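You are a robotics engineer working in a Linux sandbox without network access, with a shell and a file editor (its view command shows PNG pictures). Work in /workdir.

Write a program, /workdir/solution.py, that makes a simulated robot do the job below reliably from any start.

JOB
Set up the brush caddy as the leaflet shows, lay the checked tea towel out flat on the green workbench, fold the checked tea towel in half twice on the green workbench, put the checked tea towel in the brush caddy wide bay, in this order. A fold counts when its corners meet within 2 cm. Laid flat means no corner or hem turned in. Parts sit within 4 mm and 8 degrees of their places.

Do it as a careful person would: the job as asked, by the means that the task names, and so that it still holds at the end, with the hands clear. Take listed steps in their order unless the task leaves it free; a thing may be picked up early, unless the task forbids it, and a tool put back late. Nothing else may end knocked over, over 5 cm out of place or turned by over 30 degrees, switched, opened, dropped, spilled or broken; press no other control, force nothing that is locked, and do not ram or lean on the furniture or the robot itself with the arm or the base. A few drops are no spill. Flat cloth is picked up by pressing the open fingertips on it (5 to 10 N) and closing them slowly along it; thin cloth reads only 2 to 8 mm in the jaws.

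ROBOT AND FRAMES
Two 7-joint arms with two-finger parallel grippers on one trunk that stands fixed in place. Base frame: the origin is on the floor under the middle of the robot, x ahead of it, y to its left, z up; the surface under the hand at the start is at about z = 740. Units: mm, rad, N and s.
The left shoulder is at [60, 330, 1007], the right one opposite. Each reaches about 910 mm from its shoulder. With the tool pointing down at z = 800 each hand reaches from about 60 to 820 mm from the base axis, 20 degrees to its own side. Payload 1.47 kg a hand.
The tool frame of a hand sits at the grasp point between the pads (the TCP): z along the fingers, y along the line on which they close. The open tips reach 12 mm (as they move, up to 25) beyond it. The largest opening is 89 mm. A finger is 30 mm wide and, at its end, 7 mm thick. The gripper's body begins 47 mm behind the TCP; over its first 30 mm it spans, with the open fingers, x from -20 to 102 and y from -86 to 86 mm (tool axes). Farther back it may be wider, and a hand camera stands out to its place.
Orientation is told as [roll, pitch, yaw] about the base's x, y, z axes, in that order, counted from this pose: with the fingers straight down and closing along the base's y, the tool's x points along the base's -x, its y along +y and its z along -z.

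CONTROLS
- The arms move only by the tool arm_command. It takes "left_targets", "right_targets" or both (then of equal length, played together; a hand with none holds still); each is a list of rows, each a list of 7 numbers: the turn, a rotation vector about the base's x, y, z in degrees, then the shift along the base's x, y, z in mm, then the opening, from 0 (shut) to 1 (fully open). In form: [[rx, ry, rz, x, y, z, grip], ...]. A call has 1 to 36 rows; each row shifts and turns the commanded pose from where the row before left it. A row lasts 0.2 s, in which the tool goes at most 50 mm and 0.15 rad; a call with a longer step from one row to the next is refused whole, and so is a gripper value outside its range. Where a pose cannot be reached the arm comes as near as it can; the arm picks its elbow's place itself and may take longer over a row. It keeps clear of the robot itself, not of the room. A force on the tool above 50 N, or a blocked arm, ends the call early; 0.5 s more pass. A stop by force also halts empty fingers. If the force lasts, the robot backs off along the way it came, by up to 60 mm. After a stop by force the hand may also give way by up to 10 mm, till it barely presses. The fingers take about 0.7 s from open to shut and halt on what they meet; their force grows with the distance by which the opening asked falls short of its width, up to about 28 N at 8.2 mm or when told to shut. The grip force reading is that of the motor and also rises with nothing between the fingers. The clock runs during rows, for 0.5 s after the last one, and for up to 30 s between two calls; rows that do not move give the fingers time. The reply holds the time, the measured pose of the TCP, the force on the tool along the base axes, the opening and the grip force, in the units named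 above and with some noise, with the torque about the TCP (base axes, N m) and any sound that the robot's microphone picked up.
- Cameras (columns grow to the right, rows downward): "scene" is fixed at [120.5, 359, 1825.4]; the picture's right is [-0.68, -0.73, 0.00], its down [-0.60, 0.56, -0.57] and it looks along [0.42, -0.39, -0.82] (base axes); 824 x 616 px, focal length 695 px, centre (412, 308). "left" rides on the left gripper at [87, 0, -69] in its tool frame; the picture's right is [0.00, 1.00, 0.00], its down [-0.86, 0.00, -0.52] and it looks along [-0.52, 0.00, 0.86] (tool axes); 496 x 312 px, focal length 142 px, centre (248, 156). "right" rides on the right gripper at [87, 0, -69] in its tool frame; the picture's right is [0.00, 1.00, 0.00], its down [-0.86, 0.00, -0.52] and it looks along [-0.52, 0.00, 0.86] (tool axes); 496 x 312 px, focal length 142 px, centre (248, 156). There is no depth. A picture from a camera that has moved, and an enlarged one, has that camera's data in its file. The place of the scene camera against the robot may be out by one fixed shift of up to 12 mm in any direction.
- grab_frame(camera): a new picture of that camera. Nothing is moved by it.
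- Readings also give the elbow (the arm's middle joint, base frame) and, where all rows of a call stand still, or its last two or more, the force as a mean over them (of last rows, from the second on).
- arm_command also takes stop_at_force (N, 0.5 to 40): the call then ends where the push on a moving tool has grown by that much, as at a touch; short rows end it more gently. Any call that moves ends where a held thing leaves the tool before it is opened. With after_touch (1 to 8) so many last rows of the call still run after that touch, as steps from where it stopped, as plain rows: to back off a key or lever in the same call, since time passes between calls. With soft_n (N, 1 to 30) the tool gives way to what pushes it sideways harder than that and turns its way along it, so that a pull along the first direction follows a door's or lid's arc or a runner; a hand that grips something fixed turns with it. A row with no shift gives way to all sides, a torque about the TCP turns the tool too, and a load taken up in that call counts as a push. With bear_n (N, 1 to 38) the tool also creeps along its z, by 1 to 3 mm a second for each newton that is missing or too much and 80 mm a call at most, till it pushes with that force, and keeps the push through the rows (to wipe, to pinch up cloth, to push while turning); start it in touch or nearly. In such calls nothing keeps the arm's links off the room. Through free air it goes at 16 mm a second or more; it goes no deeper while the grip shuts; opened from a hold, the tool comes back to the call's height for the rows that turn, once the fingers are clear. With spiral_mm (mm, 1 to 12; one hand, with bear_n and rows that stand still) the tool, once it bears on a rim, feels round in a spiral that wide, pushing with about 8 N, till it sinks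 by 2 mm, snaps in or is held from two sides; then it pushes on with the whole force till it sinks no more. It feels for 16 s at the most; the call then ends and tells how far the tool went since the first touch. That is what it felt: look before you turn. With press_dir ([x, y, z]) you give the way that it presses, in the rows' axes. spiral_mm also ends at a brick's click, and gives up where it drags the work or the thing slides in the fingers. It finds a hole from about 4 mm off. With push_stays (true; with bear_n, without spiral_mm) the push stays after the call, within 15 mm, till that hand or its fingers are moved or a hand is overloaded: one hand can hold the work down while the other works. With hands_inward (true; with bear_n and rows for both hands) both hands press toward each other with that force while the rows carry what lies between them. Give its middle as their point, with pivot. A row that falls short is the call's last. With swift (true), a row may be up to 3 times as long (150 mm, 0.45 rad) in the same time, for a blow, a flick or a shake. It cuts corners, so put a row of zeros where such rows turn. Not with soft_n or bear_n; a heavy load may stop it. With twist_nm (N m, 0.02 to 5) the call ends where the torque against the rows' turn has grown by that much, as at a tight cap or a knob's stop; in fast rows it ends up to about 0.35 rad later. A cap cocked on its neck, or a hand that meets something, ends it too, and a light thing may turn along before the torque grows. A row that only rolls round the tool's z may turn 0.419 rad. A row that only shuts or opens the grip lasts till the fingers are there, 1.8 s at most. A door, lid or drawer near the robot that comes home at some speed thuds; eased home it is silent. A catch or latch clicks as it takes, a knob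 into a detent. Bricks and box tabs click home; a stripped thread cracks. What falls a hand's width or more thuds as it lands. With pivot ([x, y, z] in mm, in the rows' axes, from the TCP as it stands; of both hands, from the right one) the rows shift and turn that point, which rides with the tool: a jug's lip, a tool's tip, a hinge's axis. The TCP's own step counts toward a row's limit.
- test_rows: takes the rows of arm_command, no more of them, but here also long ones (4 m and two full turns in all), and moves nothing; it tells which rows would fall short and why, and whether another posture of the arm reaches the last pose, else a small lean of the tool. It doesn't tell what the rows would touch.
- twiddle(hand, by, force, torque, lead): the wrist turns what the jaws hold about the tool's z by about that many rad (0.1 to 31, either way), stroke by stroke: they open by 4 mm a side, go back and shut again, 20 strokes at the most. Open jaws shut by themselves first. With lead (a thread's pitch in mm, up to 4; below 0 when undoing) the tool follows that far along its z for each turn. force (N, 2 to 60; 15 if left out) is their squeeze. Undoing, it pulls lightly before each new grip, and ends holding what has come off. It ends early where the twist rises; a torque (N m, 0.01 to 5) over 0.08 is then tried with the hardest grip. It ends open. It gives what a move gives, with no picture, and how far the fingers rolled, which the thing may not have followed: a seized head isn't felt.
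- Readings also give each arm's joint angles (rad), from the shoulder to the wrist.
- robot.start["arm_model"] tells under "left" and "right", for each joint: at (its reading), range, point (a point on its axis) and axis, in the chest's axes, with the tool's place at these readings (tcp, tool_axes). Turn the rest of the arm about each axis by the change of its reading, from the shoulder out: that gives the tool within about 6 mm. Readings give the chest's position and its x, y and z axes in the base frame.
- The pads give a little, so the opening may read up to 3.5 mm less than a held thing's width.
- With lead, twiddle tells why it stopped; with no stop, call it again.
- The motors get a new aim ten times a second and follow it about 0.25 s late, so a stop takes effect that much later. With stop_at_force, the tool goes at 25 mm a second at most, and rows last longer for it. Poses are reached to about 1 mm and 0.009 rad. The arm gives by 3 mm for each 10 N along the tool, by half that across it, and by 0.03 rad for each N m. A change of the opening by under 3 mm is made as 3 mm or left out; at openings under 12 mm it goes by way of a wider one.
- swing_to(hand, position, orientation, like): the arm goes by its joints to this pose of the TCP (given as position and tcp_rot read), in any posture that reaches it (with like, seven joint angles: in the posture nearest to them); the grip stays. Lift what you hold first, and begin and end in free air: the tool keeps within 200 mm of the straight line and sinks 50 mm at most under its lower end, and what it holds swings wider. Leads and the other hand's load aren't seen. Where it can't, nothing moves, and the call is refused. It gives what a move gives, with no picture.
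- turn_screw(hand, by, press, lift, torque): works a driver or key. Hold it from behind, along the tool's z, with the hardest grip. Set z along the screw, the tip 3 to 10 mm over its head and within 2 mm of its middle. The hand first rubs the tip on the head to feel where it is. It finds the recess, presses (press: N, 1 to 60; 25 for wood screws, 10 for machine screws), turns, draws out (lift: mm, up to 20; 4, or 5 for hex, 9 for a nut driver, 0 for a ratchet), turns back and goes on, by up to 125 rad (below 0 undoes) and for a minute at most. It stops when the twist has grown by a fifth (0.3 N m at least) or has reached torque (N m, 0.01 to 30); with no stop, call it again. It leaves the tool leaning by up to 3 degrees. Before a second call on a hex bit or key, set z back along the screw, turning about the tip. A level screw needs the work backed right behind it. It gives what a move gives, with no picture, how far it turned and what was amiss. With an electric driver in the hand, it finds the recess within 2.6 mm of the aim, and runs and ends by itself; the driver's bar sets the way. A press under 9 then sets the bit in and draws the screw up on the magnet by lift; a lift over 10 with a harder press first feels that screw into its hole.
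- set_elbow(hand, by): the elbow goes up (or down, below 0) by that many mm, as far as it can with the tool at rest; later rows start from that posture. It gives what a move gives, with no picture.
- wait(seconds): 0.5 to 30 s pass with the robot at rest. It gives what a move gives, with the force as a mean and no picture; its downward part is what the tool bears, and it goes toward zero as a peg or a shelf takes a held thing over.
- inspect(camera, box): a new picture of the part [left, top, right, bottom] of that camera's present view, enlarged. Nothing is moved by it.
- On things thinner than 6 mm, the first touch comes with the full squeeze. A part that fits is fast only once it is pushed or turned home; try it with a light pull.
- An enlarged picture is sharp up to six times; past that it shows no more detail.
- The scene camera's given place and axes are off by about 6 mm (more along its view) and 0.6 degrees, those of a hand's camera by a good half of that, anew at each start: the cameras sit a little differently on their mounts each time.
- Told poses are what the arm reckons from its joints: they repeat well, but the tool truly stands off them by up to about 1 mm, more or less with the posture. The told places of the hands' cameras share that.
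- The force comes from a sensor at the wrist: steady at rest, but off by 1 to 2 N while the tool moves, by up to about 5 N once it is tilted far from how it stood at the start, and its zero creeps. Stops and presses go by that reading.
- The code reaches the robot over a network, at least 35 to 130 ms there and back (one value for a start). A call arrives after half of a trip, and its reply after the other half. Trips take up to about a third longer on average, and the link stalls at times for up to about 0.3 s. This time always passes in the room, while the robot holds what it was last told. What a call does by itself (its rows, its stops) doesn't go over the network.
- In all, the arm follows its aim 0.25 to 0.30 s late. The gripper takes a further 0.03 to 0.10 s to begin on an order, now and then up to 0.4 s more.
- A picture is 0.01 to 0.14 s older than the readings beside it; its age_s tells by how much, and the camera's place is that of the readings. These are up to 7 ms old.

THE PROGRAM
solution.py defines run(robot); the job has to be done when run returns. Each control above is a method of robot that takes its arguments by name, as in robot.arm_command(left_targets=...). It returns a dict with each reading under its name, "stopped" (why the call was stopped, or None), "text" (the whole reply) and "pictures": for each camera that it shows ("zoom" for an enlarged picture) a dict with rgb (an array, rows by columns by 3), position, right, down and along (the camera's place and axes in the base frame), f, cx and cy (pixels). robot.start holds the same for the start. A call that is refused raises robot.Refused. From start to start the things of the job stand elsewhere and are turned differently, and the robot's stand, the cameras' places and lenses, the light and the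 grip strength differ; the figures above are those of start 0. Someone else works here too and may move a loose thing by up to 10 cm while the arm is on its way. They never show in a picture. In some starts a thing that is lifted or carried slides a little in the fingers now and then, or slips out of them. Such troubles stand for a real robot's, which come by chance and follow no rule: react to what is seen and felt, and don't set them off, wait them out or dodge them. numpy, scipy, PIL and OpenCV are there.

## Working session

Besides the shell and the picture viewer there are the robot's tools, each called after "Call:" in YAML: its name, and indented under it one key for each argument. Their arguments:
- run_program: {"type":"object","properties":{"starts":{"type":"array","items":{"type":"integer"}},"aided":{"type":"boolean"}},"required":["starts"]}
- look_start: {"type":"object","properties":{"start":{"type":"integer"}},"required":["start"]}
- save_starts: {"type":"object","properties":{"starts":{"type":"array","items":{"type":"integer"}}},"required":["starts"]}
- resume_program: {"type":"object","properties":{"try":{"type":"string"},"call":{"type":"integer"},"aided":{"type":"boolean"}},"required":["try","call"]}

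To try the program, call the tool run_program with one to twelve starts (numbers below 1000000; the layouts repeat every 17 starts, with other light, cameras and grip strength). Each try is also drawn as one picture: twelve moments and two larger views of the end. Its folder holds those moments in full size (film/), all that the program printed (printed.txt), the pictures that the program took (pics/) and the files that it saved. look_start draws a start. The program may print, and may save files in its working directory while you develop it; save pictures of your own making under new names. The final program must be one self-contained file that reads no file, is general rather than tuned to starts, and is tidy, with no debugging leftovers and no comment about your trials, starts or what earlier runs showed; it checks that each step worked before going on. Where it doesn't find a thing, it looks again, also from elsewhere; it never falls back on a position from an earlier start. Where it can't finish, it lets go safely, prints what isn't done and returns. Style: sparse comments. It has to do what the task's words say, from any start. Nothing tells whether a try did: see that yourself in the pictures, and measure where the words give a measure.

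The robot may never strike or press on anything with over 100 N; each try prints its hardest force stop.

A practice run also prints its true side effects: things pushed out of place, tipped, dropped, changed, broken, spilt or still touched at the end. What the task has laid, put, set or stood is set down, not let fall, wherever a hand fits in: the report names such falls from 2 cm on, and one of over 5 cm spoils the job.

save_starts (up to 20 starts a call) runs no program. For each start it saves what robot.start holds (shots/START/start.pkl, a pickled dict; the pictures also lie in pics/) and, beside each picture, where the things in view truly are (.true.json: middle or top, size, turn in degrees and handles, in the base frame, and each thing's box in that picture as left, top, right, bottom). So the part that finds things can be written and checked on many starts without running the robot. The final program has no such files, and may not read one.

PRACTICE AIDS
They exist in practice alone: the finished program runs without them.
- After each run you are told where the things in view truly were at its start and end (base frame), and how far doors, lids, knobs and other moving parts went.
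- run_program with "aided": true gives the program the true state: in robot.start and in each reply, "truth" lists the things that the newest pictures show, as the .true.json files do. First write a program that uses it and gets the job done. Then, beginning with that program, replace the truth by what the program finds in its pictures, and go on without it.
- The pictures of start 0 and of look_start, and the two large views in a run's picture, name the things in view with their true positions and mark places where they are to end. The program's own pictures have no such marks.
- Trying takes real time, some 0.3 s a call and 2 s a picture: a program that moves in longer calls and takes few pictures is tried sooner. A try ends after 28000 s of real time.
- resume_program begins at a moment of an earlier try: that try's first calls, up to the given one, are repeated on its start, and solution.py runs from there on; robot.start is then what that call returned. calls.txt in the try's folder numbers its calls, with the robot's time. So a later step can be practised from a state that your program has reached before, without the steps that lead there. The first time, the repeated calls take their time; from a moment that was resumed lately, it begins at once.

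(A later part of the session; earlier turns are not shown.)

```bash
cd /workdir; cat src/55_assembly.py
```

```text
# ---------------------------------------------------------------- setting up the caddy

TRIES = 10
# The leaflet's steps: a part, the place of its foot in the caddy and how deep it goes in.
STEPS = ([(tube, (Caddy.PEGS, v, Caddy.FLOOR), 14) for tube, v in zip(TUBES, Caddy.ROW)]
         + [(brush, (Caddy.PEGS, v, Caddy.PEG_TOP), 61) for brush, v in zip(BRUSHES, Caddy.ROW)]
         + [(STICK, (Caddy.HOLES, v, Caddy.FLOOR), 20) for v in Caddy.ROW]
         + [(HANDLE, (Caddy.SLOT, 0, Caddy.FLOOR), 33)])


def shift_between(old, new):
    """The level motion (p, R) that takes a thing to where it is seen now."""
    swing = new.yaw - old.yaw if isinstance(old, Flat) else 0 if old.upright else heading(new.axis) - heading(old.axis)
    R = turn(UP, swing)
    a, b = (thing.point([0, 0, 0]) if isinstance(thing, Flat) else thing.head if thing.upright else thing.centre
            for thing in (old, new))
    return at(b - R @ a, 0), R


def shifted(pose, motion):
    return motion[0] + motion[1] @ pose[0], motion[1] @ pose[1]


class Assembly:
    def __init__(self, scene):
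        self.scene, self.hands = scene, list(scene.rig.hands.values())
        self.done, self.offsets = [], {}
        self.load = None

    def seat(self, step):
        return step[0].standing(self.scene.caddy, step[1])

    def parts(self, but=None):
        return [self.seat(step) for step in self.done if step is not but] + [part for part in self.scene.loose if part is not but]

    def blocks(self, but=None):
        return self.scene.blocks(self.parts(but))

    def clear_view(self, view, thing, but):
        """The view less the other parts that stand in front of a thing."""
        distance = norm((thing.centre - view.eye)[:2])
        return view.without([part.hull() for part in self.parts(but) if 8 < norm((part.centre - thing.centre)[:2])
                             and norm((part.centre - view.eye)[:2]) < distance + 10])

    def take_stock(self):
        scene = self.scene
        space = scene.survey()
        kinds = [step[0] for step in STEPS if step not in self.done]
        scene.loose = []
        for kind in dict.fromkeys(kinds):
            scene.loose += scene.find_parts(space, kind, kinds.count(kind), self.parts())
        return len(scene.loose) == len(kinds)

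    def holds(self, hand, part):
        return part.width - 4.5 < hand.opening < part.width + 3

    def pick(self, move):
        """Grips a part where a close look shows it."""
        hand, part = self.scene.use(move.hand), move.part
        hand.grip = part.width + SPARE
        carry(hand, (move.pick[0] + HOVER * UP, move.pick[1]), self.blocks())
        TRUTH["tag"] = "pick"  # DEV
        view = self.clear_view(close_view(hand, part.hull()), part, part)
        if isinstance(part, Handle):
            seen, sure = part.fitted([view], 3.0, 1.0, 0.3)
        else:
            seen, sure = part.fitted([view], 7.0, 1.0, 0.3, (35 * (part.upright and part.length > 100), 0))
        log("PICK", part.name, sure, seen.centre - part.centre, seen.axis * 100, true_miss(seen))  # DEV
        note(kind="pick", part=part, seen=seen)  # DEV
        if sure < 0.2:
            if not self.scene.is_doubted(part):
                self.scene.doubted.append(part.centre)
                raise Failed(f"the {part.name} is no longer there")
            seen = part
        p, R = shifted(move.pick, shift_between(part, seen))
        hand.move((p + 32 * UP, R))
        if hand.move(p, stop_at_force=4):
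            hand.move(p + HOVER * UP)
            raise Failed(f"something is in the way of the {part.name}")
        hand.set_grip(max(part.width - 9, 0))
        if not self.holds(hand, part):
            self.let_go(hand, part)
            raise Failed(f"the fingers missed the {part.name}")
        self.load = move, (p, R)
        hand.move(p + HOVER * UP, speed=20)

    def let_go(self, hand, part):
        hand.set_grip(part.width + SPARE, 2)
        self.load = None
        hand.move(hand.p + HOVER * UP, speed=25)

    def put_back(self):
        move, (p, R) = self.load
        if self.holds(move.hand, move.part):
            carry(move.hand, (p + HOVER * UP, R), self.blocks(move.part), move.load())
            move.hand.move(p - 3 * UP, stop_at_force=8 if isinstance(move.part, Handle) else 3)
        self.let_go(move.hand, move.part)

    def pass_rim(self, hand, p):
        """Eases the handle past the rim; where an end lands on it, tries again a little toward the other end."""
        along, rim = at(direction(self.scene.caddy.yaw + 90), 0), p[2] + Caddy.RIM - Caddy.FLOOR
        step, free = 0.0, hand.moment
        for attempt in range(1, 11):
            for depth in (3, 6, 9):
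                landed = hand.move(at(hand.p, rim - depth), speed=1.5, stop_at_force=2.5) or norm(hand.moment - free) > 0.1
                log("MOMENT", depth, (hand.moment - free) * 100)  # DEV
                if landed:
                    break
            else:
                return
            on_jaws = hand.p[2] > rim + 7.5
            hand.shift(-0.8 * UP)
            pressed = hand.moment
            hand.shift(4 * UP)
            lever = np.cross(UP, pressed - hand.moment) @ along
            log("RIM", hand.p - p, pressed - hand.moment, lever)  # DEV
            if on_jaws:
                hand.shift(np.cross(UP, along) * 1.5 * attempt * (-1) ** attempt)
            else:
                step = -np.sign(lever) * (0.8 if lever * step > 0 else 1.4)
                hand.shift(step * along)

    def foot_error(self, hand, rod, view):
        """How far the foot of a held rod, whose height is known, has swung aside in the fingers."""
        points, tangents, signs = rod.contours(view, (0, 0), rod)
        pads, closing = hand.p + 14 * hand.R[:, 2], hand.R[:, 1]

        def moved(points, x):
            return pads + (points - pads) @ turn(closing, x[0]).T + x[1] * closing + x[2] * np.cross(closing, UP) + x[3] * UP

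        fits = [refine([view], lambda x, _: (moved(points, x), tangents, signs), [tilt, 0, 0, 0], [4, 2, 1.5, 0.7], (4, 3, 1.8, 1.2))
                for tilt in (0, -4, 4)]
        x, share = max(fits, key=lambda fit: fit[1] - 0.004 * abs(fit[0][0]))
        log("FOOT", x, share, moved(rod.foot, x) - rod.foot)  # DEV
        return at(moved(rod.foot, x) - rod.foot, 0) * (share > 0.5)

    def put(self, move, depth):
        hand, scene, held = move.hand, self.scene, move.part
        planned, slid = scene.caddy, 0.0
        carry(hand, (move.place[0] + (max(depth, 14) + SPARE + 4) * UP, move.place[1]), self.blocks(held), move.load())
        for attempt in range(5):
            if not self.holds(hand, held):
                raise Failed(f"the {held.name} slipped out")
            TRUTH["tag"] = "put"  # DEV
            now = move.carried().moved(-slid * UP, np.eye(3))
            view = close_view(hand, move.goal.hull() * [1, 1, 0] + (BENCH + 25) * UP, 65)
            caddy, share = scene.caddy.fitted([view.without([part.hull() for part in self.parts(held) + [now]])], 3.0, 0.6, 0.3)
            log("PUT", held.name, share, caddy.xy - scene.caddy.xy, caddy.yaw - scene.caddy.yaw, true_miss(now))  # DEV
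            note(kind="put", caddy=caddy, before=scene.caddy, nominal=now)  # DEV
            if share < 0.3:
                raise Failed("the caddy is no longer there")
            scene.caddy = caddy
            p, R = shifted(move.place, shift_between(planned, caddy))
            if attempt and isinstance(held, Rod):
                p -= self.foot_error(hand, now, view) + (0, 0, 2, -2, 0)[attempt] * np.cross(R[:, 1], UP)
            hand.move((at(p, min(hand.p[2], p[2] + depth + 10)), R))
            if isinstance(held, Handle):
                self.pass_rim(hand, p + slid * UP)
            if depth:
                hand.move(at(hand.p, p[2] + depth - 5), speed=2.5, stop_at_force=7) or hand.move(at(hand.p, p[2] - 6), stop_at_force=7)
            else:
                hand.move(p - 6 * UP, stop_at_force=3)
            log("SHORT", hand.p - p)  # DEV
            if depth and hand.p[2] - p[2] > 5:
                stuck = hand.p[2] - p[2] > depth - (13 if isinstance(held, Handle) else 2)
                if not stuck or attempt == 4:
                    hand.play([hand.row()] * 4, bear_n=10, press_dir=[0, 0, -1], **({"spiral_mm": 4} if stuck else {}))
                    log("PRESS", hand.p - p)  # DEV
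            short = hand.p[2] - p[2]
            if short < (max(depth - 4, 10) if isinstance(held, Rod) else 6):
                self.let_go(hand, held)
                return move.goal.moved(*shift_between(planned, caddy))
            if isinstance(held, Handle) and short < 20:
                hand.move(at(hand.p, p[2] + depth + 20), speed=15)
                break
            slid = float(np.clip(short - depth, 0, 12))
            hand.move(at(hand.p, p[2] + depth + slid + 6))
        raise Failed(f"the {held.name} does not go in")

    def is_home(self, hand, handle):
        """Presses on the handle's top, near each end, and feels whether it is down on the floor."""
        hand.grip = 0
        for _ in range(2):
            proud = []
            for u in (32, -32):
                p = handle.point([u, 0, 90 + TIP])
                R = tool(handle.yaw + 180 * (abs(wrap(handle.yaw - hand.yaw)) > 90))
                p, R = hand.leaning(p, R, p - TIP * UP, 70)
                carry(hand, (p + 25 * UP, R), self.blocks())
                hand.move(p - 6 * UP, stop_at_force=6)
                proud.append(hand.p[2] - p[2])
                hand.move(p + 70 * UP)
            log("PROUD", np.array(proud))  # DEV
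            if max(proud) < 4.5:
                return True
        return False

    def moves(self, part, step):
        """A way to its seat: straight there, or else by way of the bay, where it can be gripped anew."""
        caddy, blocks, seat, depth = self.scene.caddy, self.blocks(part), self.seat(step), step[2]
        direct = plan_move(self.hands, part, seat, depth, blocks)
        if direct or isinstance(part, Handle):
            return direct and (direct.cost, direct, depth)
        middle = caddy.point([Caddy.BAY, 0, Caddy.FLOOR])
        rests = [part.placed(middle + part.length / 2 * UP)]
        for yaw in (180, 270, 90, 225, 135) if not part.upright else ():
            axis = at(direction(caddy.yaw + yaw), 0)
            rests.append(part.placed(middle + part.radius * UP - (70 - part.length / 2) * axis, axis))
        for rest in rests:
            first = plan_move(self.hands, part, rest, 0, blocks)
            second = first and plan_move(self.hands, rest, seat, depth, blocks)
            if second:
                return 10 + first.cost + second.cost, first, 0
        return None

    def seated(self, views, step):
        seat = self.seat(step)
        views = [self.clear_view(view, seat, step) for view in views]
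        if isinstance(seat, Handle):
            seen, sure = seat.fitted(views, 2.0, 1.0, 4.0)
        else:
            seen, sure = seat.fitted(views, 3.0, 4.0, 4.0, (step[2] * (not seat.bore), 0))
        log("CHECK", seat.name, sure, seen.centre - seat.centre, seen.axis * 100, true_miss(seat))  # DEV
        note(kind="check", seat=seat, seen=seen)  # DEV
        if step[0] in BRUSHES:
            self.offsets[step] = at(seen.head - seat.head, 0)
        return sure > 0.2 and norm(seen.centre - seat.centre) < 7 and abs(seen.centre[2] - seat.centre[2]) < 4

    def look_over(self, steps):
        """Keeps as done those of the steps whose parts are seen in their seats."""
        scene, views = self.scene, []
        hand, target = scene.use(scene.rig.right), scene.caddy.point([85, 0, 70])
        TRUTH["tag"] = "over"  # DEV
        for ahead in (-60, 90):
            look_down(hand, target + at(direction(scene.caddy.yaw) * ahead, 0), 300, hand.bearing(target) + 180)
            views.append(close_view(hand, scene.caddy.point(grid([30, 155], [-100, 100], [8, 120])), 10))
        self.done = steps
        scene.caddy = scene.caddy.fitted([view.without([part.hull() for part in self.parts()]) for view in views], 4.0, 1.5, 0.5)[0]
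        self.done = [step for step in steps if self.seated(views, step)]

    def centre_brushes(self):
        """Slides the brushes that stand off the middle of their tubes back to it."""
        for step, offset in self.offsets.items():
            seat = self.seat(step)
            move = step in self.done and norm(offset) > 2.2 and plan_move(self.hands, seat, seat, 0, self.blocks(step))
            if move:
                log("CENTRE", seat.name, offset)  # DEV
                hand, (p, R) = self.scene.use(move.hand), move.place
                hand.grip = seat.width + SPARE
                carry(hand, (p + offset + HOVER * UP, R), self.blocks())
                if not hand.move(p + offset, stop_at_force=4):
                    hand.set_grip(seat.width - 9, 2)
                    hand.move(hand.p + 1.5 * UP, p + 1.5 * UP)
                    hand.shift(-4 * UP, speed=1, stop_at_force=2)
                self.let_go(hand, seat)

    def do(self, step):
        scene = self.scene
        for _ in range(3):
            ways = [way for way in (self.moves(part, step) for part in scene.loose if part.name == step[0].name) if way]
            if not ways:
                raise Failed(f"no {step[0].name} is in sight and in reach")
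            _, move, depth = min(ways, key=lambda way: way[0])
            log("MOVE", step[0].name, move.hand.side, move.cost, depth)  # DEV
            self.pick(move)
            rest = self.put(move, depth)
            scene.loose.remove(move.part)
            if isinstance(rest, Handle) and not self.is_home(move.hand, rest):
                raise Failed("the handle does not sit right")
            if depth:
                self.done.append(step)
                TRUTH["tag"] = "check"  # DEV
                if not self.seated([close_view(move.hand, self.seat(step).hull())], step):
                    self.look_over(self.done)
                if step not in self.done:
                    raise Failed(f"the {step[0].name} does not sit right")
                return
            scene.loose.append(rest)
        raise Failed(f"the {step[0].name} cannot be brought to its place")

    def run(self):
        """Returns the names of the parts that are not in place."""
        tried = []
        for attempt in range(TRIES):
            try:
                if self.load:
                    self.put_back()
                if not self.take_stock():
                    if tried:
                        self.look_over(tried)
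                    if not self.take_stock() and attempt < TRIES - 3:
                        raise Failed("not all parts are in sight")
                for step in STEPS:
                    if step not in self.done:
                        tried += [step] * (step not in tried)
                        self.do(step)
                self.look_over(self.done)
                self.centre_brushes()
                if len(self.done) == len(STEPS):
                    break
            except Failed as trouble:
                log("TROUBLE", trouble)  # DEV
                print(f"Looking again: {trouble}.")
        return [step[0].name for step in STEPS if step not in self.done]
```

```bash
cd /workdir; cat src/00_head.py src/01_dev.py src/20_motion.py; cat exp/g0.py exp/v1.py exp/v2.py; cat build.py
```

```text
"""Sets up the brush caddy, then spreads, folds and stows the tea towel. Units: mm, degrees, N."""
import copy
import itertools

import cv2
import numpy as np
from scipy import ndimage
from scipy.optimize import least_squares
from scipy.spatial.transform import Rotation
from scipy.special import expit

UP = np.array([0.0, 0.0, 1.0])
TOOL_DOWN = np.diag([-1.0, 1.0, -1.0])
FULL_OPENING = 88.8
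CAMERA = np.array([87.0, 0.0, -69.0])


class Failed(Exception):
    """A step that did not work."""


def norm(v):
    return float(np.linalg.norm(v))


def unit(v):
    v = np.asarray(v, float)
    return v / max(norm(v), 1e-9)


def at(xy, z):
    return np.array([xy[0], xy[1], z], float)


def heading(v):
    return float(np.degrees(np.arctan2(v[1], v[0])))


def direction(angle):
    return np.array([np.cos(np.radians(angle)), np.sin(np.radians(angle))])


def perp(v):
    return np.array([-v[1], v[0]])


def wrap(angle, period=360.0):
    return (angle + period / 2) % period - period / 2


def turn(axis, angle):
    return cv2.Rodrigues(unit(axis) * np.radians(angle))[0]


def rotvec(R):
    return Rotation.from_matrix(R).as_rotvec()


def tool(yaw, pitch=0.0, roll=0.0):
    """Fingers down, the camera behind them as seen along yaw; pitch swings the tips forward, roll to the left."""
    return turn(UP, yaw) @ turn([0, 1, 0], -pitch) @ turn([1, 0, 0], roll) @ TOOL_DOWN


def split_pose(R):
    """An orientation as a lean of the fingers from the vertical (rotation vector) and a yaw."""
    axis = np.cross(-UP, R[:, 2])
    lean = unit(axis) * np.arctan2(norm(axis), -R[2, 2])
    return lean, heading(-(cv2.Rodrigues(-lean)[0] @ R)[:, 0])


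def join_pose(lean, yaw):
    return cv2.Rodrigues(np.asarray(lean, float))[0] @ tool(yaw)


import time, pickle, json  # DEV
T0 = time.time()  # DEV
LOG = open("log.txt", "a")  # DEV
TRUTH = {}  # DEV
COUNT = [0]  # DEV
def log(*a):  # DEV
    print(*[np.round(x, 1).tolist() if isinstance(x, np.ndarray) else (round(float(x), 2) if isinstance(x, (float, np.floating)) else x) for x in a], file=LOG, flush=True)  # DEV
def log_reply(r, rows, options):  # DEV
    extra = [l for l in r["text"].split("\n") if not l.startswith(("left_", "right_", "chest", "clock", "head")) and "joints allow" not in l]  # DEV
    for h in rows:  # DEV
        s = h.side  # DEV
        log("   .", r["clock"], "rt%d" % (time.time() - T0), s[0], len(rows[h]), r[s + "_position"], "y%.0f l%.0f j3 %.1f" % (split_pose(h.R)[1], np.degrees(norm(split_pose(h.R)[0])), h.q[2]), "F", r[s + "_wrist_force"], "g", r[s + "_opening"], r[s + "_grip_force"], options or "", " | ".join(extra)[:300])  # DEV
def note_truth(reply, data, camera, rig):  # DEV
    COUNT[0] += 1  # DEV
    if "truth" in reply:  # DEV
        TRUTH["all"] = reply["truth"]  # DEV
        for t in reply["truth"]: TRUTH[t["name"]] = t  # DEV
    with open("views.pkl", "ab") as f:  # DEV
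        pickle.dump(dict(n=COUNT[0], camera=camera, data={k: v for k, v in data.items() if k != "rgb"}, truth=reply.get("truth"), clock=rig.reply["clock"], tag=TRUTH.get("tag"), mount=rig.hands[camera].lens.error.copy() if camera in rig.hands else None, state={k: v for k, v in rig.reply.items() if k.startswith(("left_", "right_"))}), f)  # DEV
def true_towel():  # DEV
    t = TRUTH.get("checked tea towel")  # DEV
    if t is None: return None, 0  # DEV
    C = np.array(t["own_corners"])  # DEV
    log("TOWEL", C.astype(int).tolist(), t["lies_open"], t["top_z"], np.linalg.norm(C - np.roll(C, -1, 0), axis=1).round())  # DEV
    return C, t["lies_open"]  # DEV
def draw_cloth(cl, C=None, label="", marks=()):  # DEV
    im = np.uint8(cl.plan.rgb[..., ::-1]).copy(); px = lambda xy: tuple(int(round(a)) for a in (cl.plan.origin - xy[:2])[::-1])  # DEV
    if cl.found:  # DEV
        for p in cl.outline[::4]: cv2.circle(im, px(p), 0, (0, 0, 0), 1)  # DEV
        for c in cl.corners:  # DEV
            for h in c.hems: cv2.line(im, px(c.tip), px(c.tip + h * 28), (0, 255, 0) if c.score > -0.3 else (0, 128, 255), 1)  # DEV
            cv2.putText(im, "%.1f" % c.score, px(c.tip - c.inward * 22 + [-5, 15]), 0, 0.6, (0, 255, 255), 2)  # DEV
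    if C is not None:  # DEV
        for k, c in enumerate(C): cv2.circle(im, px(c), 4, (0, 0, 255), 1); cv2.putText(im, str(k), px(c + [0, -5, 0]), 0, 0.6, (0, 0, 255), 2)  # DEV
    for m in marks: cv2.drawMarker(im, px(m), (255, 0, 255), 0, 14, 2)  # DEV
    cv2.putText(im, label, (5, im.shape[0] - 8), 0, 0.7, (0, 255, 255), 2)  # DEV
    return im  # DEV
SHOTS = [0]  # DEV
def note_cloth(cl, label=""):  # DEV
    C, o = true_towel(); SHOTS[0] += 1  # DEV
    cv2.imwrite("plan%02d.png" % SHOTS[0], np.uint8(cl.plan.rgb[..., ::-1])); json.dump(dict(origin=cl.plan.origin.tolist(), truth=TRUTH.get("checked tea towel"), label=TRUTH.get("label", "")), open("plan%02d.json" % SHOTS[0], "w"))  # DEV
    cv2.imwrite("top%02d.png" % SHOTS[0], draw_cloth(cl, C, "%s %.2f %s" % (TRUTH.get("label", ""), o, label + (" a%.2f" % cl.share if cl.found else ""))))  # DEV
def true_miss(thing):  # DEV
    same = [t for t in TRUTH.get("all") or [] if t["name"].replace(" stencil", "").replace("caddy handle", "handle") == thing.name]  # DEV
    c = thing.centre + (45 * UP if thing.name == "handle" else 0)  # DEV
    if not same: return "?"  # DEV
    t = min(same, key=lambda t: norm(c - t["centre"]))  # DEV
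    return "miss %s tilt %s yaw %s" % (np.round(c - t["centre"], 1).tolist(), t.get("tilt"), t.get("yaw"))  # DEV
def note(**k):  # DEV
    with open("notes.pkl", "ab") as f: pickle.dump(dict(n=COUNT[0], **{a: (b.__dict__ if hasattr(b, "__dict__") else b) for a, b in k.items()}), f)  # DEV
def which():  # DEV
    import os  # DEV
    return int(os.getcwd().split("start")[-1])  # DEV
def save_state(scene, room):  # DEV
    d = dict(lens={s: h.lens.__dict__ for s, h in scene.rig.hands.items()}, front=scene.front, left_edge=scene.left_edge, moved=room.moved, things={n: getattr(scene, n) and getattr(scene, n).__dict__ for n in ("caddy", "board", "leaflet")}, calls=None)  # DEV
    pickle.dump(d, open("/workdir/tmp/state_%d.pkl" % which(), "wb")); log("SAVED at clock", scene.rig.reply["clock"])  # DEV
def load_state(robot):  # DEV
    d = pickle.load(open("/workdir/tmp/state_%d.pkl" % which(), "rb")); rig = Rig(robot); scene = Scene(rig); room = Room(scene)  # DEV
    for s, h in rig.hands.items(): h.lens.__dict__.update(d["lens"][s])  # DEV
    scene.front, scene.left_edge, room.moved, scene.calibrated, scene.surveys = d["front"], d["left_edge"], d["moved"], set(rig.hands.values()), 1  # DEV
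    for n, kind in (("caddy", Caddy), ("board", Board), ("leaflet", Leaflet)):  # DEV
        t = d["things"][n]; setattr(scene, n, t and kind(*t["xy"], t["yaw"], t["rise"]))  # DEV
    return rig, scene, room  # DEV
def mark(name):  # DEV
    log("MARK", name); TRUTH["label"] = name  # DEV
def spy(T, label, p=None, half=150):  # DEV
    if "scene" not in TRUTH: TRUTH["scene"] = T.rig.picture("scene")  # DEV
    u = np.clip(TRUTH["scene"].project(np.array(T.right.p + [0, 60, -100] if p is None else p, float)), [half, half * .75], [824 - half, 616 - half * .75]); T.rig.picture("scene", [u[0] - half, u[1] - half * .75, u[0] + half, u[1] + half * .75])  # DEV
    t = TRUTH.get("checked tea towel")  # DEV
    if t is None: return  # DEV
    C = np.array(t["own_corners"]); log("SPY", label, COUNT[0], C.astype(int).tolist(), t["lies_open"], np.linalg.norm(C[:, None] - C, axis=-1)[np.triu_indices(4, 1)].round().astype(int).tolist(), T.left.opening, T.right.opening)  # DEV
# ---------------------------------------------------------------- motion

class Hand:
    """One arm with its gripper and camera."""

    def __init__(self, rig, side):
        self.rig, self.side = rig, side
        self.chain = Chain(rig.reply, side)
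        self.grip = FULL_OPENING if self.opening > 85 else self.opening
        self.grip = 0.0 if self.read("grip_force") > 15 else self.grip  # DEV
        self.lens = Lens()

    def read(self, name):
        return self.rig.reply[f"{self.side}_{name}"]

    @property
    def p(self):
        return np.array(self.read("position"), float)

    @property
    def R(self):
        return Rotation.from_euler("xyz", self.read("tcp_rot")).as_matrix() @ TOOL_DOWN

    @property
    def tip(self):
        return self.p + TIP * self.R[:, 2]

    @property
    def yaw(self):
        return split_pose(self.R)[1]

    @property
    def q(self):
        return np.array(self.read("joint angles"), float)

    @property
    def opening(self):
        return float(self.read("opening"))

    @property
    def force(self):
        return np.array(self.rig.reply.get(f"{self.side}_mean force", self.read("wrist_force")), float)

    @property
    def moment(self):
        return np.array(self.read("moment"), float)

    def bearing(self, p):
        return heading(np.asarray(p)[:2] - self.chain.shoulder[:2])

    def reaches(self, p, R):
        return self.chain.solve(np.asarray(p, float), R) is not None

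    def leaning(self, p, R, pivot, rise=0.0):
        """The pose leant about a pivot just enough to reach it, and that much higher; unchanged if no lean helps."""
        axis = at(-perp(direction(self.bearing(pivot))), 0)
        far = norm(pivot[:2] - self.chain.shoulder[:2]) > 450
        for angle in range(0, 67, 3) if far else range(0, -43, -3):
            lean = turn(axis, angle)
            pose = pivot + lean @ (p - pivot), lean @ R
            if self.reaches(*pose) and (not rise or self.reaches(pose[0] + rise * UP, pose[1])):
                return pose
        return p, R

    def pose(self, p, yaw, rise=0.0):
        """A pose at p with the fingers down, as nearly as the arm's reach allows."""
        p = np.asarray(p, float)
        return self.leaning(p, tool(yaw), p, rise)

    def tip_pose(self, tip, R, rise=0.0):
        """The pose that has the fingertips at a place, leant as far as the arm's reach needs."""
        return self.leaning(tip - TIP * R[:, 2], R, tip, rise)

    def allows(self, p, yaw):
        """The yaw nearest to the one given that the wrist can take at p."""
        off = wrap(yaw - self.bearing(p))
        return yaw - off + np.copysign(max(abs(off), 24), off)

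    def leg(self, start, end, q, speed, spin):
        """Poses along a straight line, turning the way round that the wrist allows."""
        (p0, R0), (p1, R1) = start, end
        (lean0, yaw0), (lean1, yaw1) = split_pose(R0), split_pose(R1)
        short = wrap(yaw1 - yaw0)
        best = None
        for swing in (short, short - np.copysign(360, short)):
            angle = abs(swing) + np.degrees(norm(lean1 - lean0))
            n = max(1, int(np.ceil(max(norm(p1 - p0) / speed, angle / spin) - 1e-6)))
            poses = [(p0 + (p1 - p0) * s, join_pose(lean0 + (lean1 - lean0) * s, yaw0 + swing * s))
                     for s in np.arange(1, n + 1) / n]
            now, slack = q, 1.0
            for pose in poses:
                after = self.chain.track(now, *pose)
                now = now if after is None else after
                slack = min(slack, np.pi - 0.09 - np.abs(now[[4, 6]]).max())
            if best is None or slack > max(best[0] + 0.05, -0.02):
                best = slack, poses, now
            if slack > -0.02:
                break
        return best[1], best[2]

    def path(self, *stops, speed=45.0, spin=8.0):
        """The poses, row by row, through the stops: points, or (point, orientation) pairs."""
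        poses, q = [(self.p, self.R)], self.chain.posture(self.p, self.R)
        if q is None:
            q = self.q
        q[6] = self.q[6] + wrap(q[6] - self.q[6], 2 * np.pi)
        for stop in stops:
            p, R = stop if isinstance(stop, tuple) else (stop, poses[-1][1])
            more, q = self.leg(poses[-1], (np.asarray(p, float), R), q, speed, spin)
            poses += more
        return poses

    def rows(self, *stops, speed=45.0, spin=8.0, grip=None):
        if grip is not None:
            self.grip = grip
        poses = self.path(*stops, speed=speed, spin=spin)
        return [self.row(b[0] - a[0], np.degrees(rotvec(b[1] @ a[1].T))) for a, b in zip(poses, poses[1:])]

    def row(self, shift=(0, 0, 0), spin=(0, 0, 0)):
        return [*map(float, spin), *map(float, shift), float(np.clip(self.grip / FULL_OPENING, 0, 1))]

    def play(self, rows, **options):
        return self.rig.play({self: rows}, **options)

    def move(self, *stops, speed=45.0, spin=8.0, grip=None, **options):
        return self.play(self.rows(*stops, speed=speed, spin=spin, grip=grip), **options)

    def travel(self, p, R):
        """Goes to a pose in free air, by a swing of the whole arm where straight rows will not do."""
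        self.move((p, R))
        if abs(self.q[2]) > 0.6:
            self.raise_elbow()
        if not self.is_at(p, R):
            self.move((p, R))
        if not self.is_at(p, R):
            self.move(self.leaning(at(self.p, max(self.p[2], BENCH + 280)), self.R, self.p))
            self.swing(*self.leaning(at(p, max(p[2], BENCH + 280)), R, p))
            self.move((p, R))
        if not self.is_at(p, R):
            raise Failed(f"the {self.side} hand did not get to its place")

    def raise_elbow(self):
        try:
            self.rig.reply = self.rig.robot.set_elbow(hand=self.side, by=200)
        except self.rig.robot.Refused as e:
            log("elbow refused", e)  # DEV
            return
        log_reply(self.rig.reply, {self: []}, {"elbow": self.q.tolist()})  # DEV

    def is_at(self, p, R):
        return norm(self.p - p) < 5 and norm(rotvec(R @ self.R.T)) < 0.06

    def swing(self, p, R, swivel=0.0):
        """Goes through free air into the elbow-up posture for a pose."""
        like = self.chain.solve(p, R, swivel)
        like = self.chain.solve(p, R) if like is None else like
        if like is None:
            return False
        try:
            self.rig.reply = self.rig.robot.swing_to(
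                hand=self.side, position=[float(x) for x in p], like=[float(x) for x in like],
                orientation=[float(x) for x in Rotation.from_matrix(R @ TOOL_DOWN).as_euler("xyz")])
        except self.rig.robot.Refused as e:
            log("swing refused", e)  # DEV
            return False
        log_reply(self.rig.reply, {self: []}, {"swing": self.q.tolist()})  # DEV
        return True

    def shift(self, by, speed=45.0, **options):
        n = max(1, int(np.ceil(norm(by) / speed)))
        return self.play([self.row(np.asarray(by, float) / n)] * n, **options)

    def grip_rows(self, opening, steps=1):
        rows = []
        for self.grip in np.linspace(min(self.grip, self.opening) if opening < self.grip else self.opening,
                                     opening, steps + 1)[1:]:
            rows.append(self.row())
        return rows

    def set_grip(self, opening, steps=1):
        return self.play(self.grip_rows(opening, steps) + [self.row()])

    def picture(self, box=None):
        return self.rig.picture(self.side, box)


class Rig:
    """The robot with its latest readings."""

    def __init__(self, robot):
        self.robot, self.reply = robot, robot.start
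        self.left, self.right = Hand(self, "left"), Hand(self, "right")
        self.hands = {"left": self.left, "right": self.right}

    def play(self, rows, **options):
        """Plays the rows of one or both hands; returns why they were cut short, if they were."""
        n = max(len(r) for r in rows.values())
        rows = {hand: r + [hand.row()] * (n - len(r)) for hand, r in rows.items()}
        for i in range(0, n, 36):
            self.reply = self.robot.arm_command(**{f"{h.side}_targets": r[i:i + 36] for h, r in rows.items()}, **options)
            log_reply(self.reply, rows, options)  # DEV
            if self.reply["stopped"]:
                return self.reply["stopped"]
        return None

    def together(self, *stops, speed=40.0):
        """Takes both hands through stops, each a pair (left, right) of (fingertip place, orientation)."""
        hands = self.left, self.right
        rows, poses, now = {h: [] for h in hands}, [(h.p, h.R) for h in hands], [(h.tip, h.R) for h in hands]
        for stop in stops:
            pieces = int(np.ceil(max(norm(b[0] - a[0]) for a, b in zip(now, stop)) / (3 * speed) + 1e-6))
            for s in np.arange(1, pieces + 1) / pieces:
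                goals = [h.tip_pose(a[0] + s * (b[0] - a[0]), cv2.Rodrigues(s * rotvec(b[1] @ a[1].T))[0] @ a[1])
                         for h, a, b in zip(hands, now, stop)]
                log("DUET", [(h.reaches(*g), int(np.degrees(norm(split_pose(g[1])[0])))) for h, g in zip(hands, goals)], (lambda a, b: np.linalg.norm(a[:, None] - b, axis=-1).min())(*[p + gripper(0) @ R.T for p, R in goals]))  # DEV
                steps = [(b[0] - a[0], np.degrees(rotvec(b[1] @ a[1].T))) for a, b in zip(poses, goals)]
                n = int(np.ceil(max(max(norm(shift) / speed, norm(spin) / 7.5, 0.5) for shift, spin in steps)))
                for hand, (shift, spin) in zip(hands, steps):
                    rows[hand] += [hand.row(shift / n, spin / n)] * n
                poses = goals
            now = stop
        if self.play(rows) or any(norm(h.p - pose[0]) > 15 for h, pose in zip(hands, poses)):
            raise Failed("the hands did not get to their places")

    def wait(self, seconds=0.5):
        self.reply = self.robot.wait(seconds=seconds)

    def picture(self, camera, box=None):
        if box is None:
            reply = self.robot.grab_frame(camera=camera)
        else:
            reply = self.robot.inspect(camera=camera, box=[int(b) for b in box])
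        data = reply["pictures"][camera if box is None else "zoom"]
        note_truth(reply, data, camera, self)  # DEV
        return View(data, self.hands[camera].lens if camera in self.hands else None)


def guard(fn):
    def run(robot):
        try: fn(robot)
        except Exception as e:
            import traceback
            print("FAILED",repr(e)); log("FAILED",repr(e)); log(traceback.format_exc())
    return run
def begin(robot):
    if robot.start['clock']>1:
        rig,S,R=load_state(robot); robot.start['pictures']={k:robot.grab_frame(camera=k)['pictures'][k] for k in ('left','right')}
    else:
        rig=Rig(robot); S=Scene(rig); A=Assembly(S); R=Room(S)
        print("LEFT", A.run())
        R.make(); save_state(S,R)
    return rig,S,R,Towel(S)
def opened(): return TRUTH['checked tea towel']['lies_open']
def close(T,xy,h=230):
    hand=T.right; T.rise(hand,150); eye=at(xy,BENCH+h); hand.travel(*hand.leaning(*eye_at(eye,tool(180,-13)),eye)); TRUTH['tag']='close'
    zoom(hand,at(xy,BENCH)+grid([-90,90],[-100,100],0),5); TRUTH['tag']=''; true_towel()
def say(label):
    t=TRUTH['checked tea towel']; C=np.array(t['own_corners']); D=np.linalg.norm(C[:,None]-C,axis=-1)[np.triu_indices(4,1)]
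    log("SAY",label,t['lies_open'],D.round().astype(int).tolist(),(C[:,2]-740).round().astype(int).tolist())
def folds(T,cl):
    say('flat')
    mark('fold1'); T.fold_across(cl); cl=T.look(); say('fold1 %d %d'%cl.box()[2:])
    mark('spin'); T.turn_round(cl,180-heading(cl.box()[1]),T.home+[155,-155]); cl=T.look(); say('spin %d %d'%cl.box()[2:])
    mark('fold2'); T.fold_again(cl); cl=T.look(); close(T,cl.centre); say('fold2 %d %d'%cl.box()[2:]); return cl
def finish(rig,S,R,T,cl):
    mark('restore'); T.push_aside(cl,S.caddy.xy[1]-R.moved['caddy']-185); R.restore(); T.park_left(); cl=T.look(); say('before')
    mark('stow'); T.stow(cl); close(T,S.caddy.point([Caddy.BAY,0,0])[:2],330); say('stowed')
@guard
def run(robot):
    rig,S,R,T=begin(robot); t0=rig.reply['clock']; TRUTH['until']=t0+620; state='heap'
    while True:
        cl=T.spread(state); state='fold'
        try: cl=folds(T,cl)
        except Failed as e: log("TROUBLE",e); T.let_go(); continue
        if rig.reply['clock']>t0+400: break
    finish(rig,S,R,T,cl)
import sys,glob
dev='--final' not in sys.argv
extra=[a for a in sys.argv[1:] if not a.startswith('--')]
text=''.join(open(f).read() for f in sorted(glob.glob('/workdir/src/*.py'))+extra)
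if not dev: text=''.join(l for l in text.splitlines(True) if not l.rstrip().endswith('# DEV'))
compile(text,'solution.py','exec')
open('/workdir/solution.py','w').write(text.rstrip()+'\n')
print(len(text.splitlines()),'lines')
```

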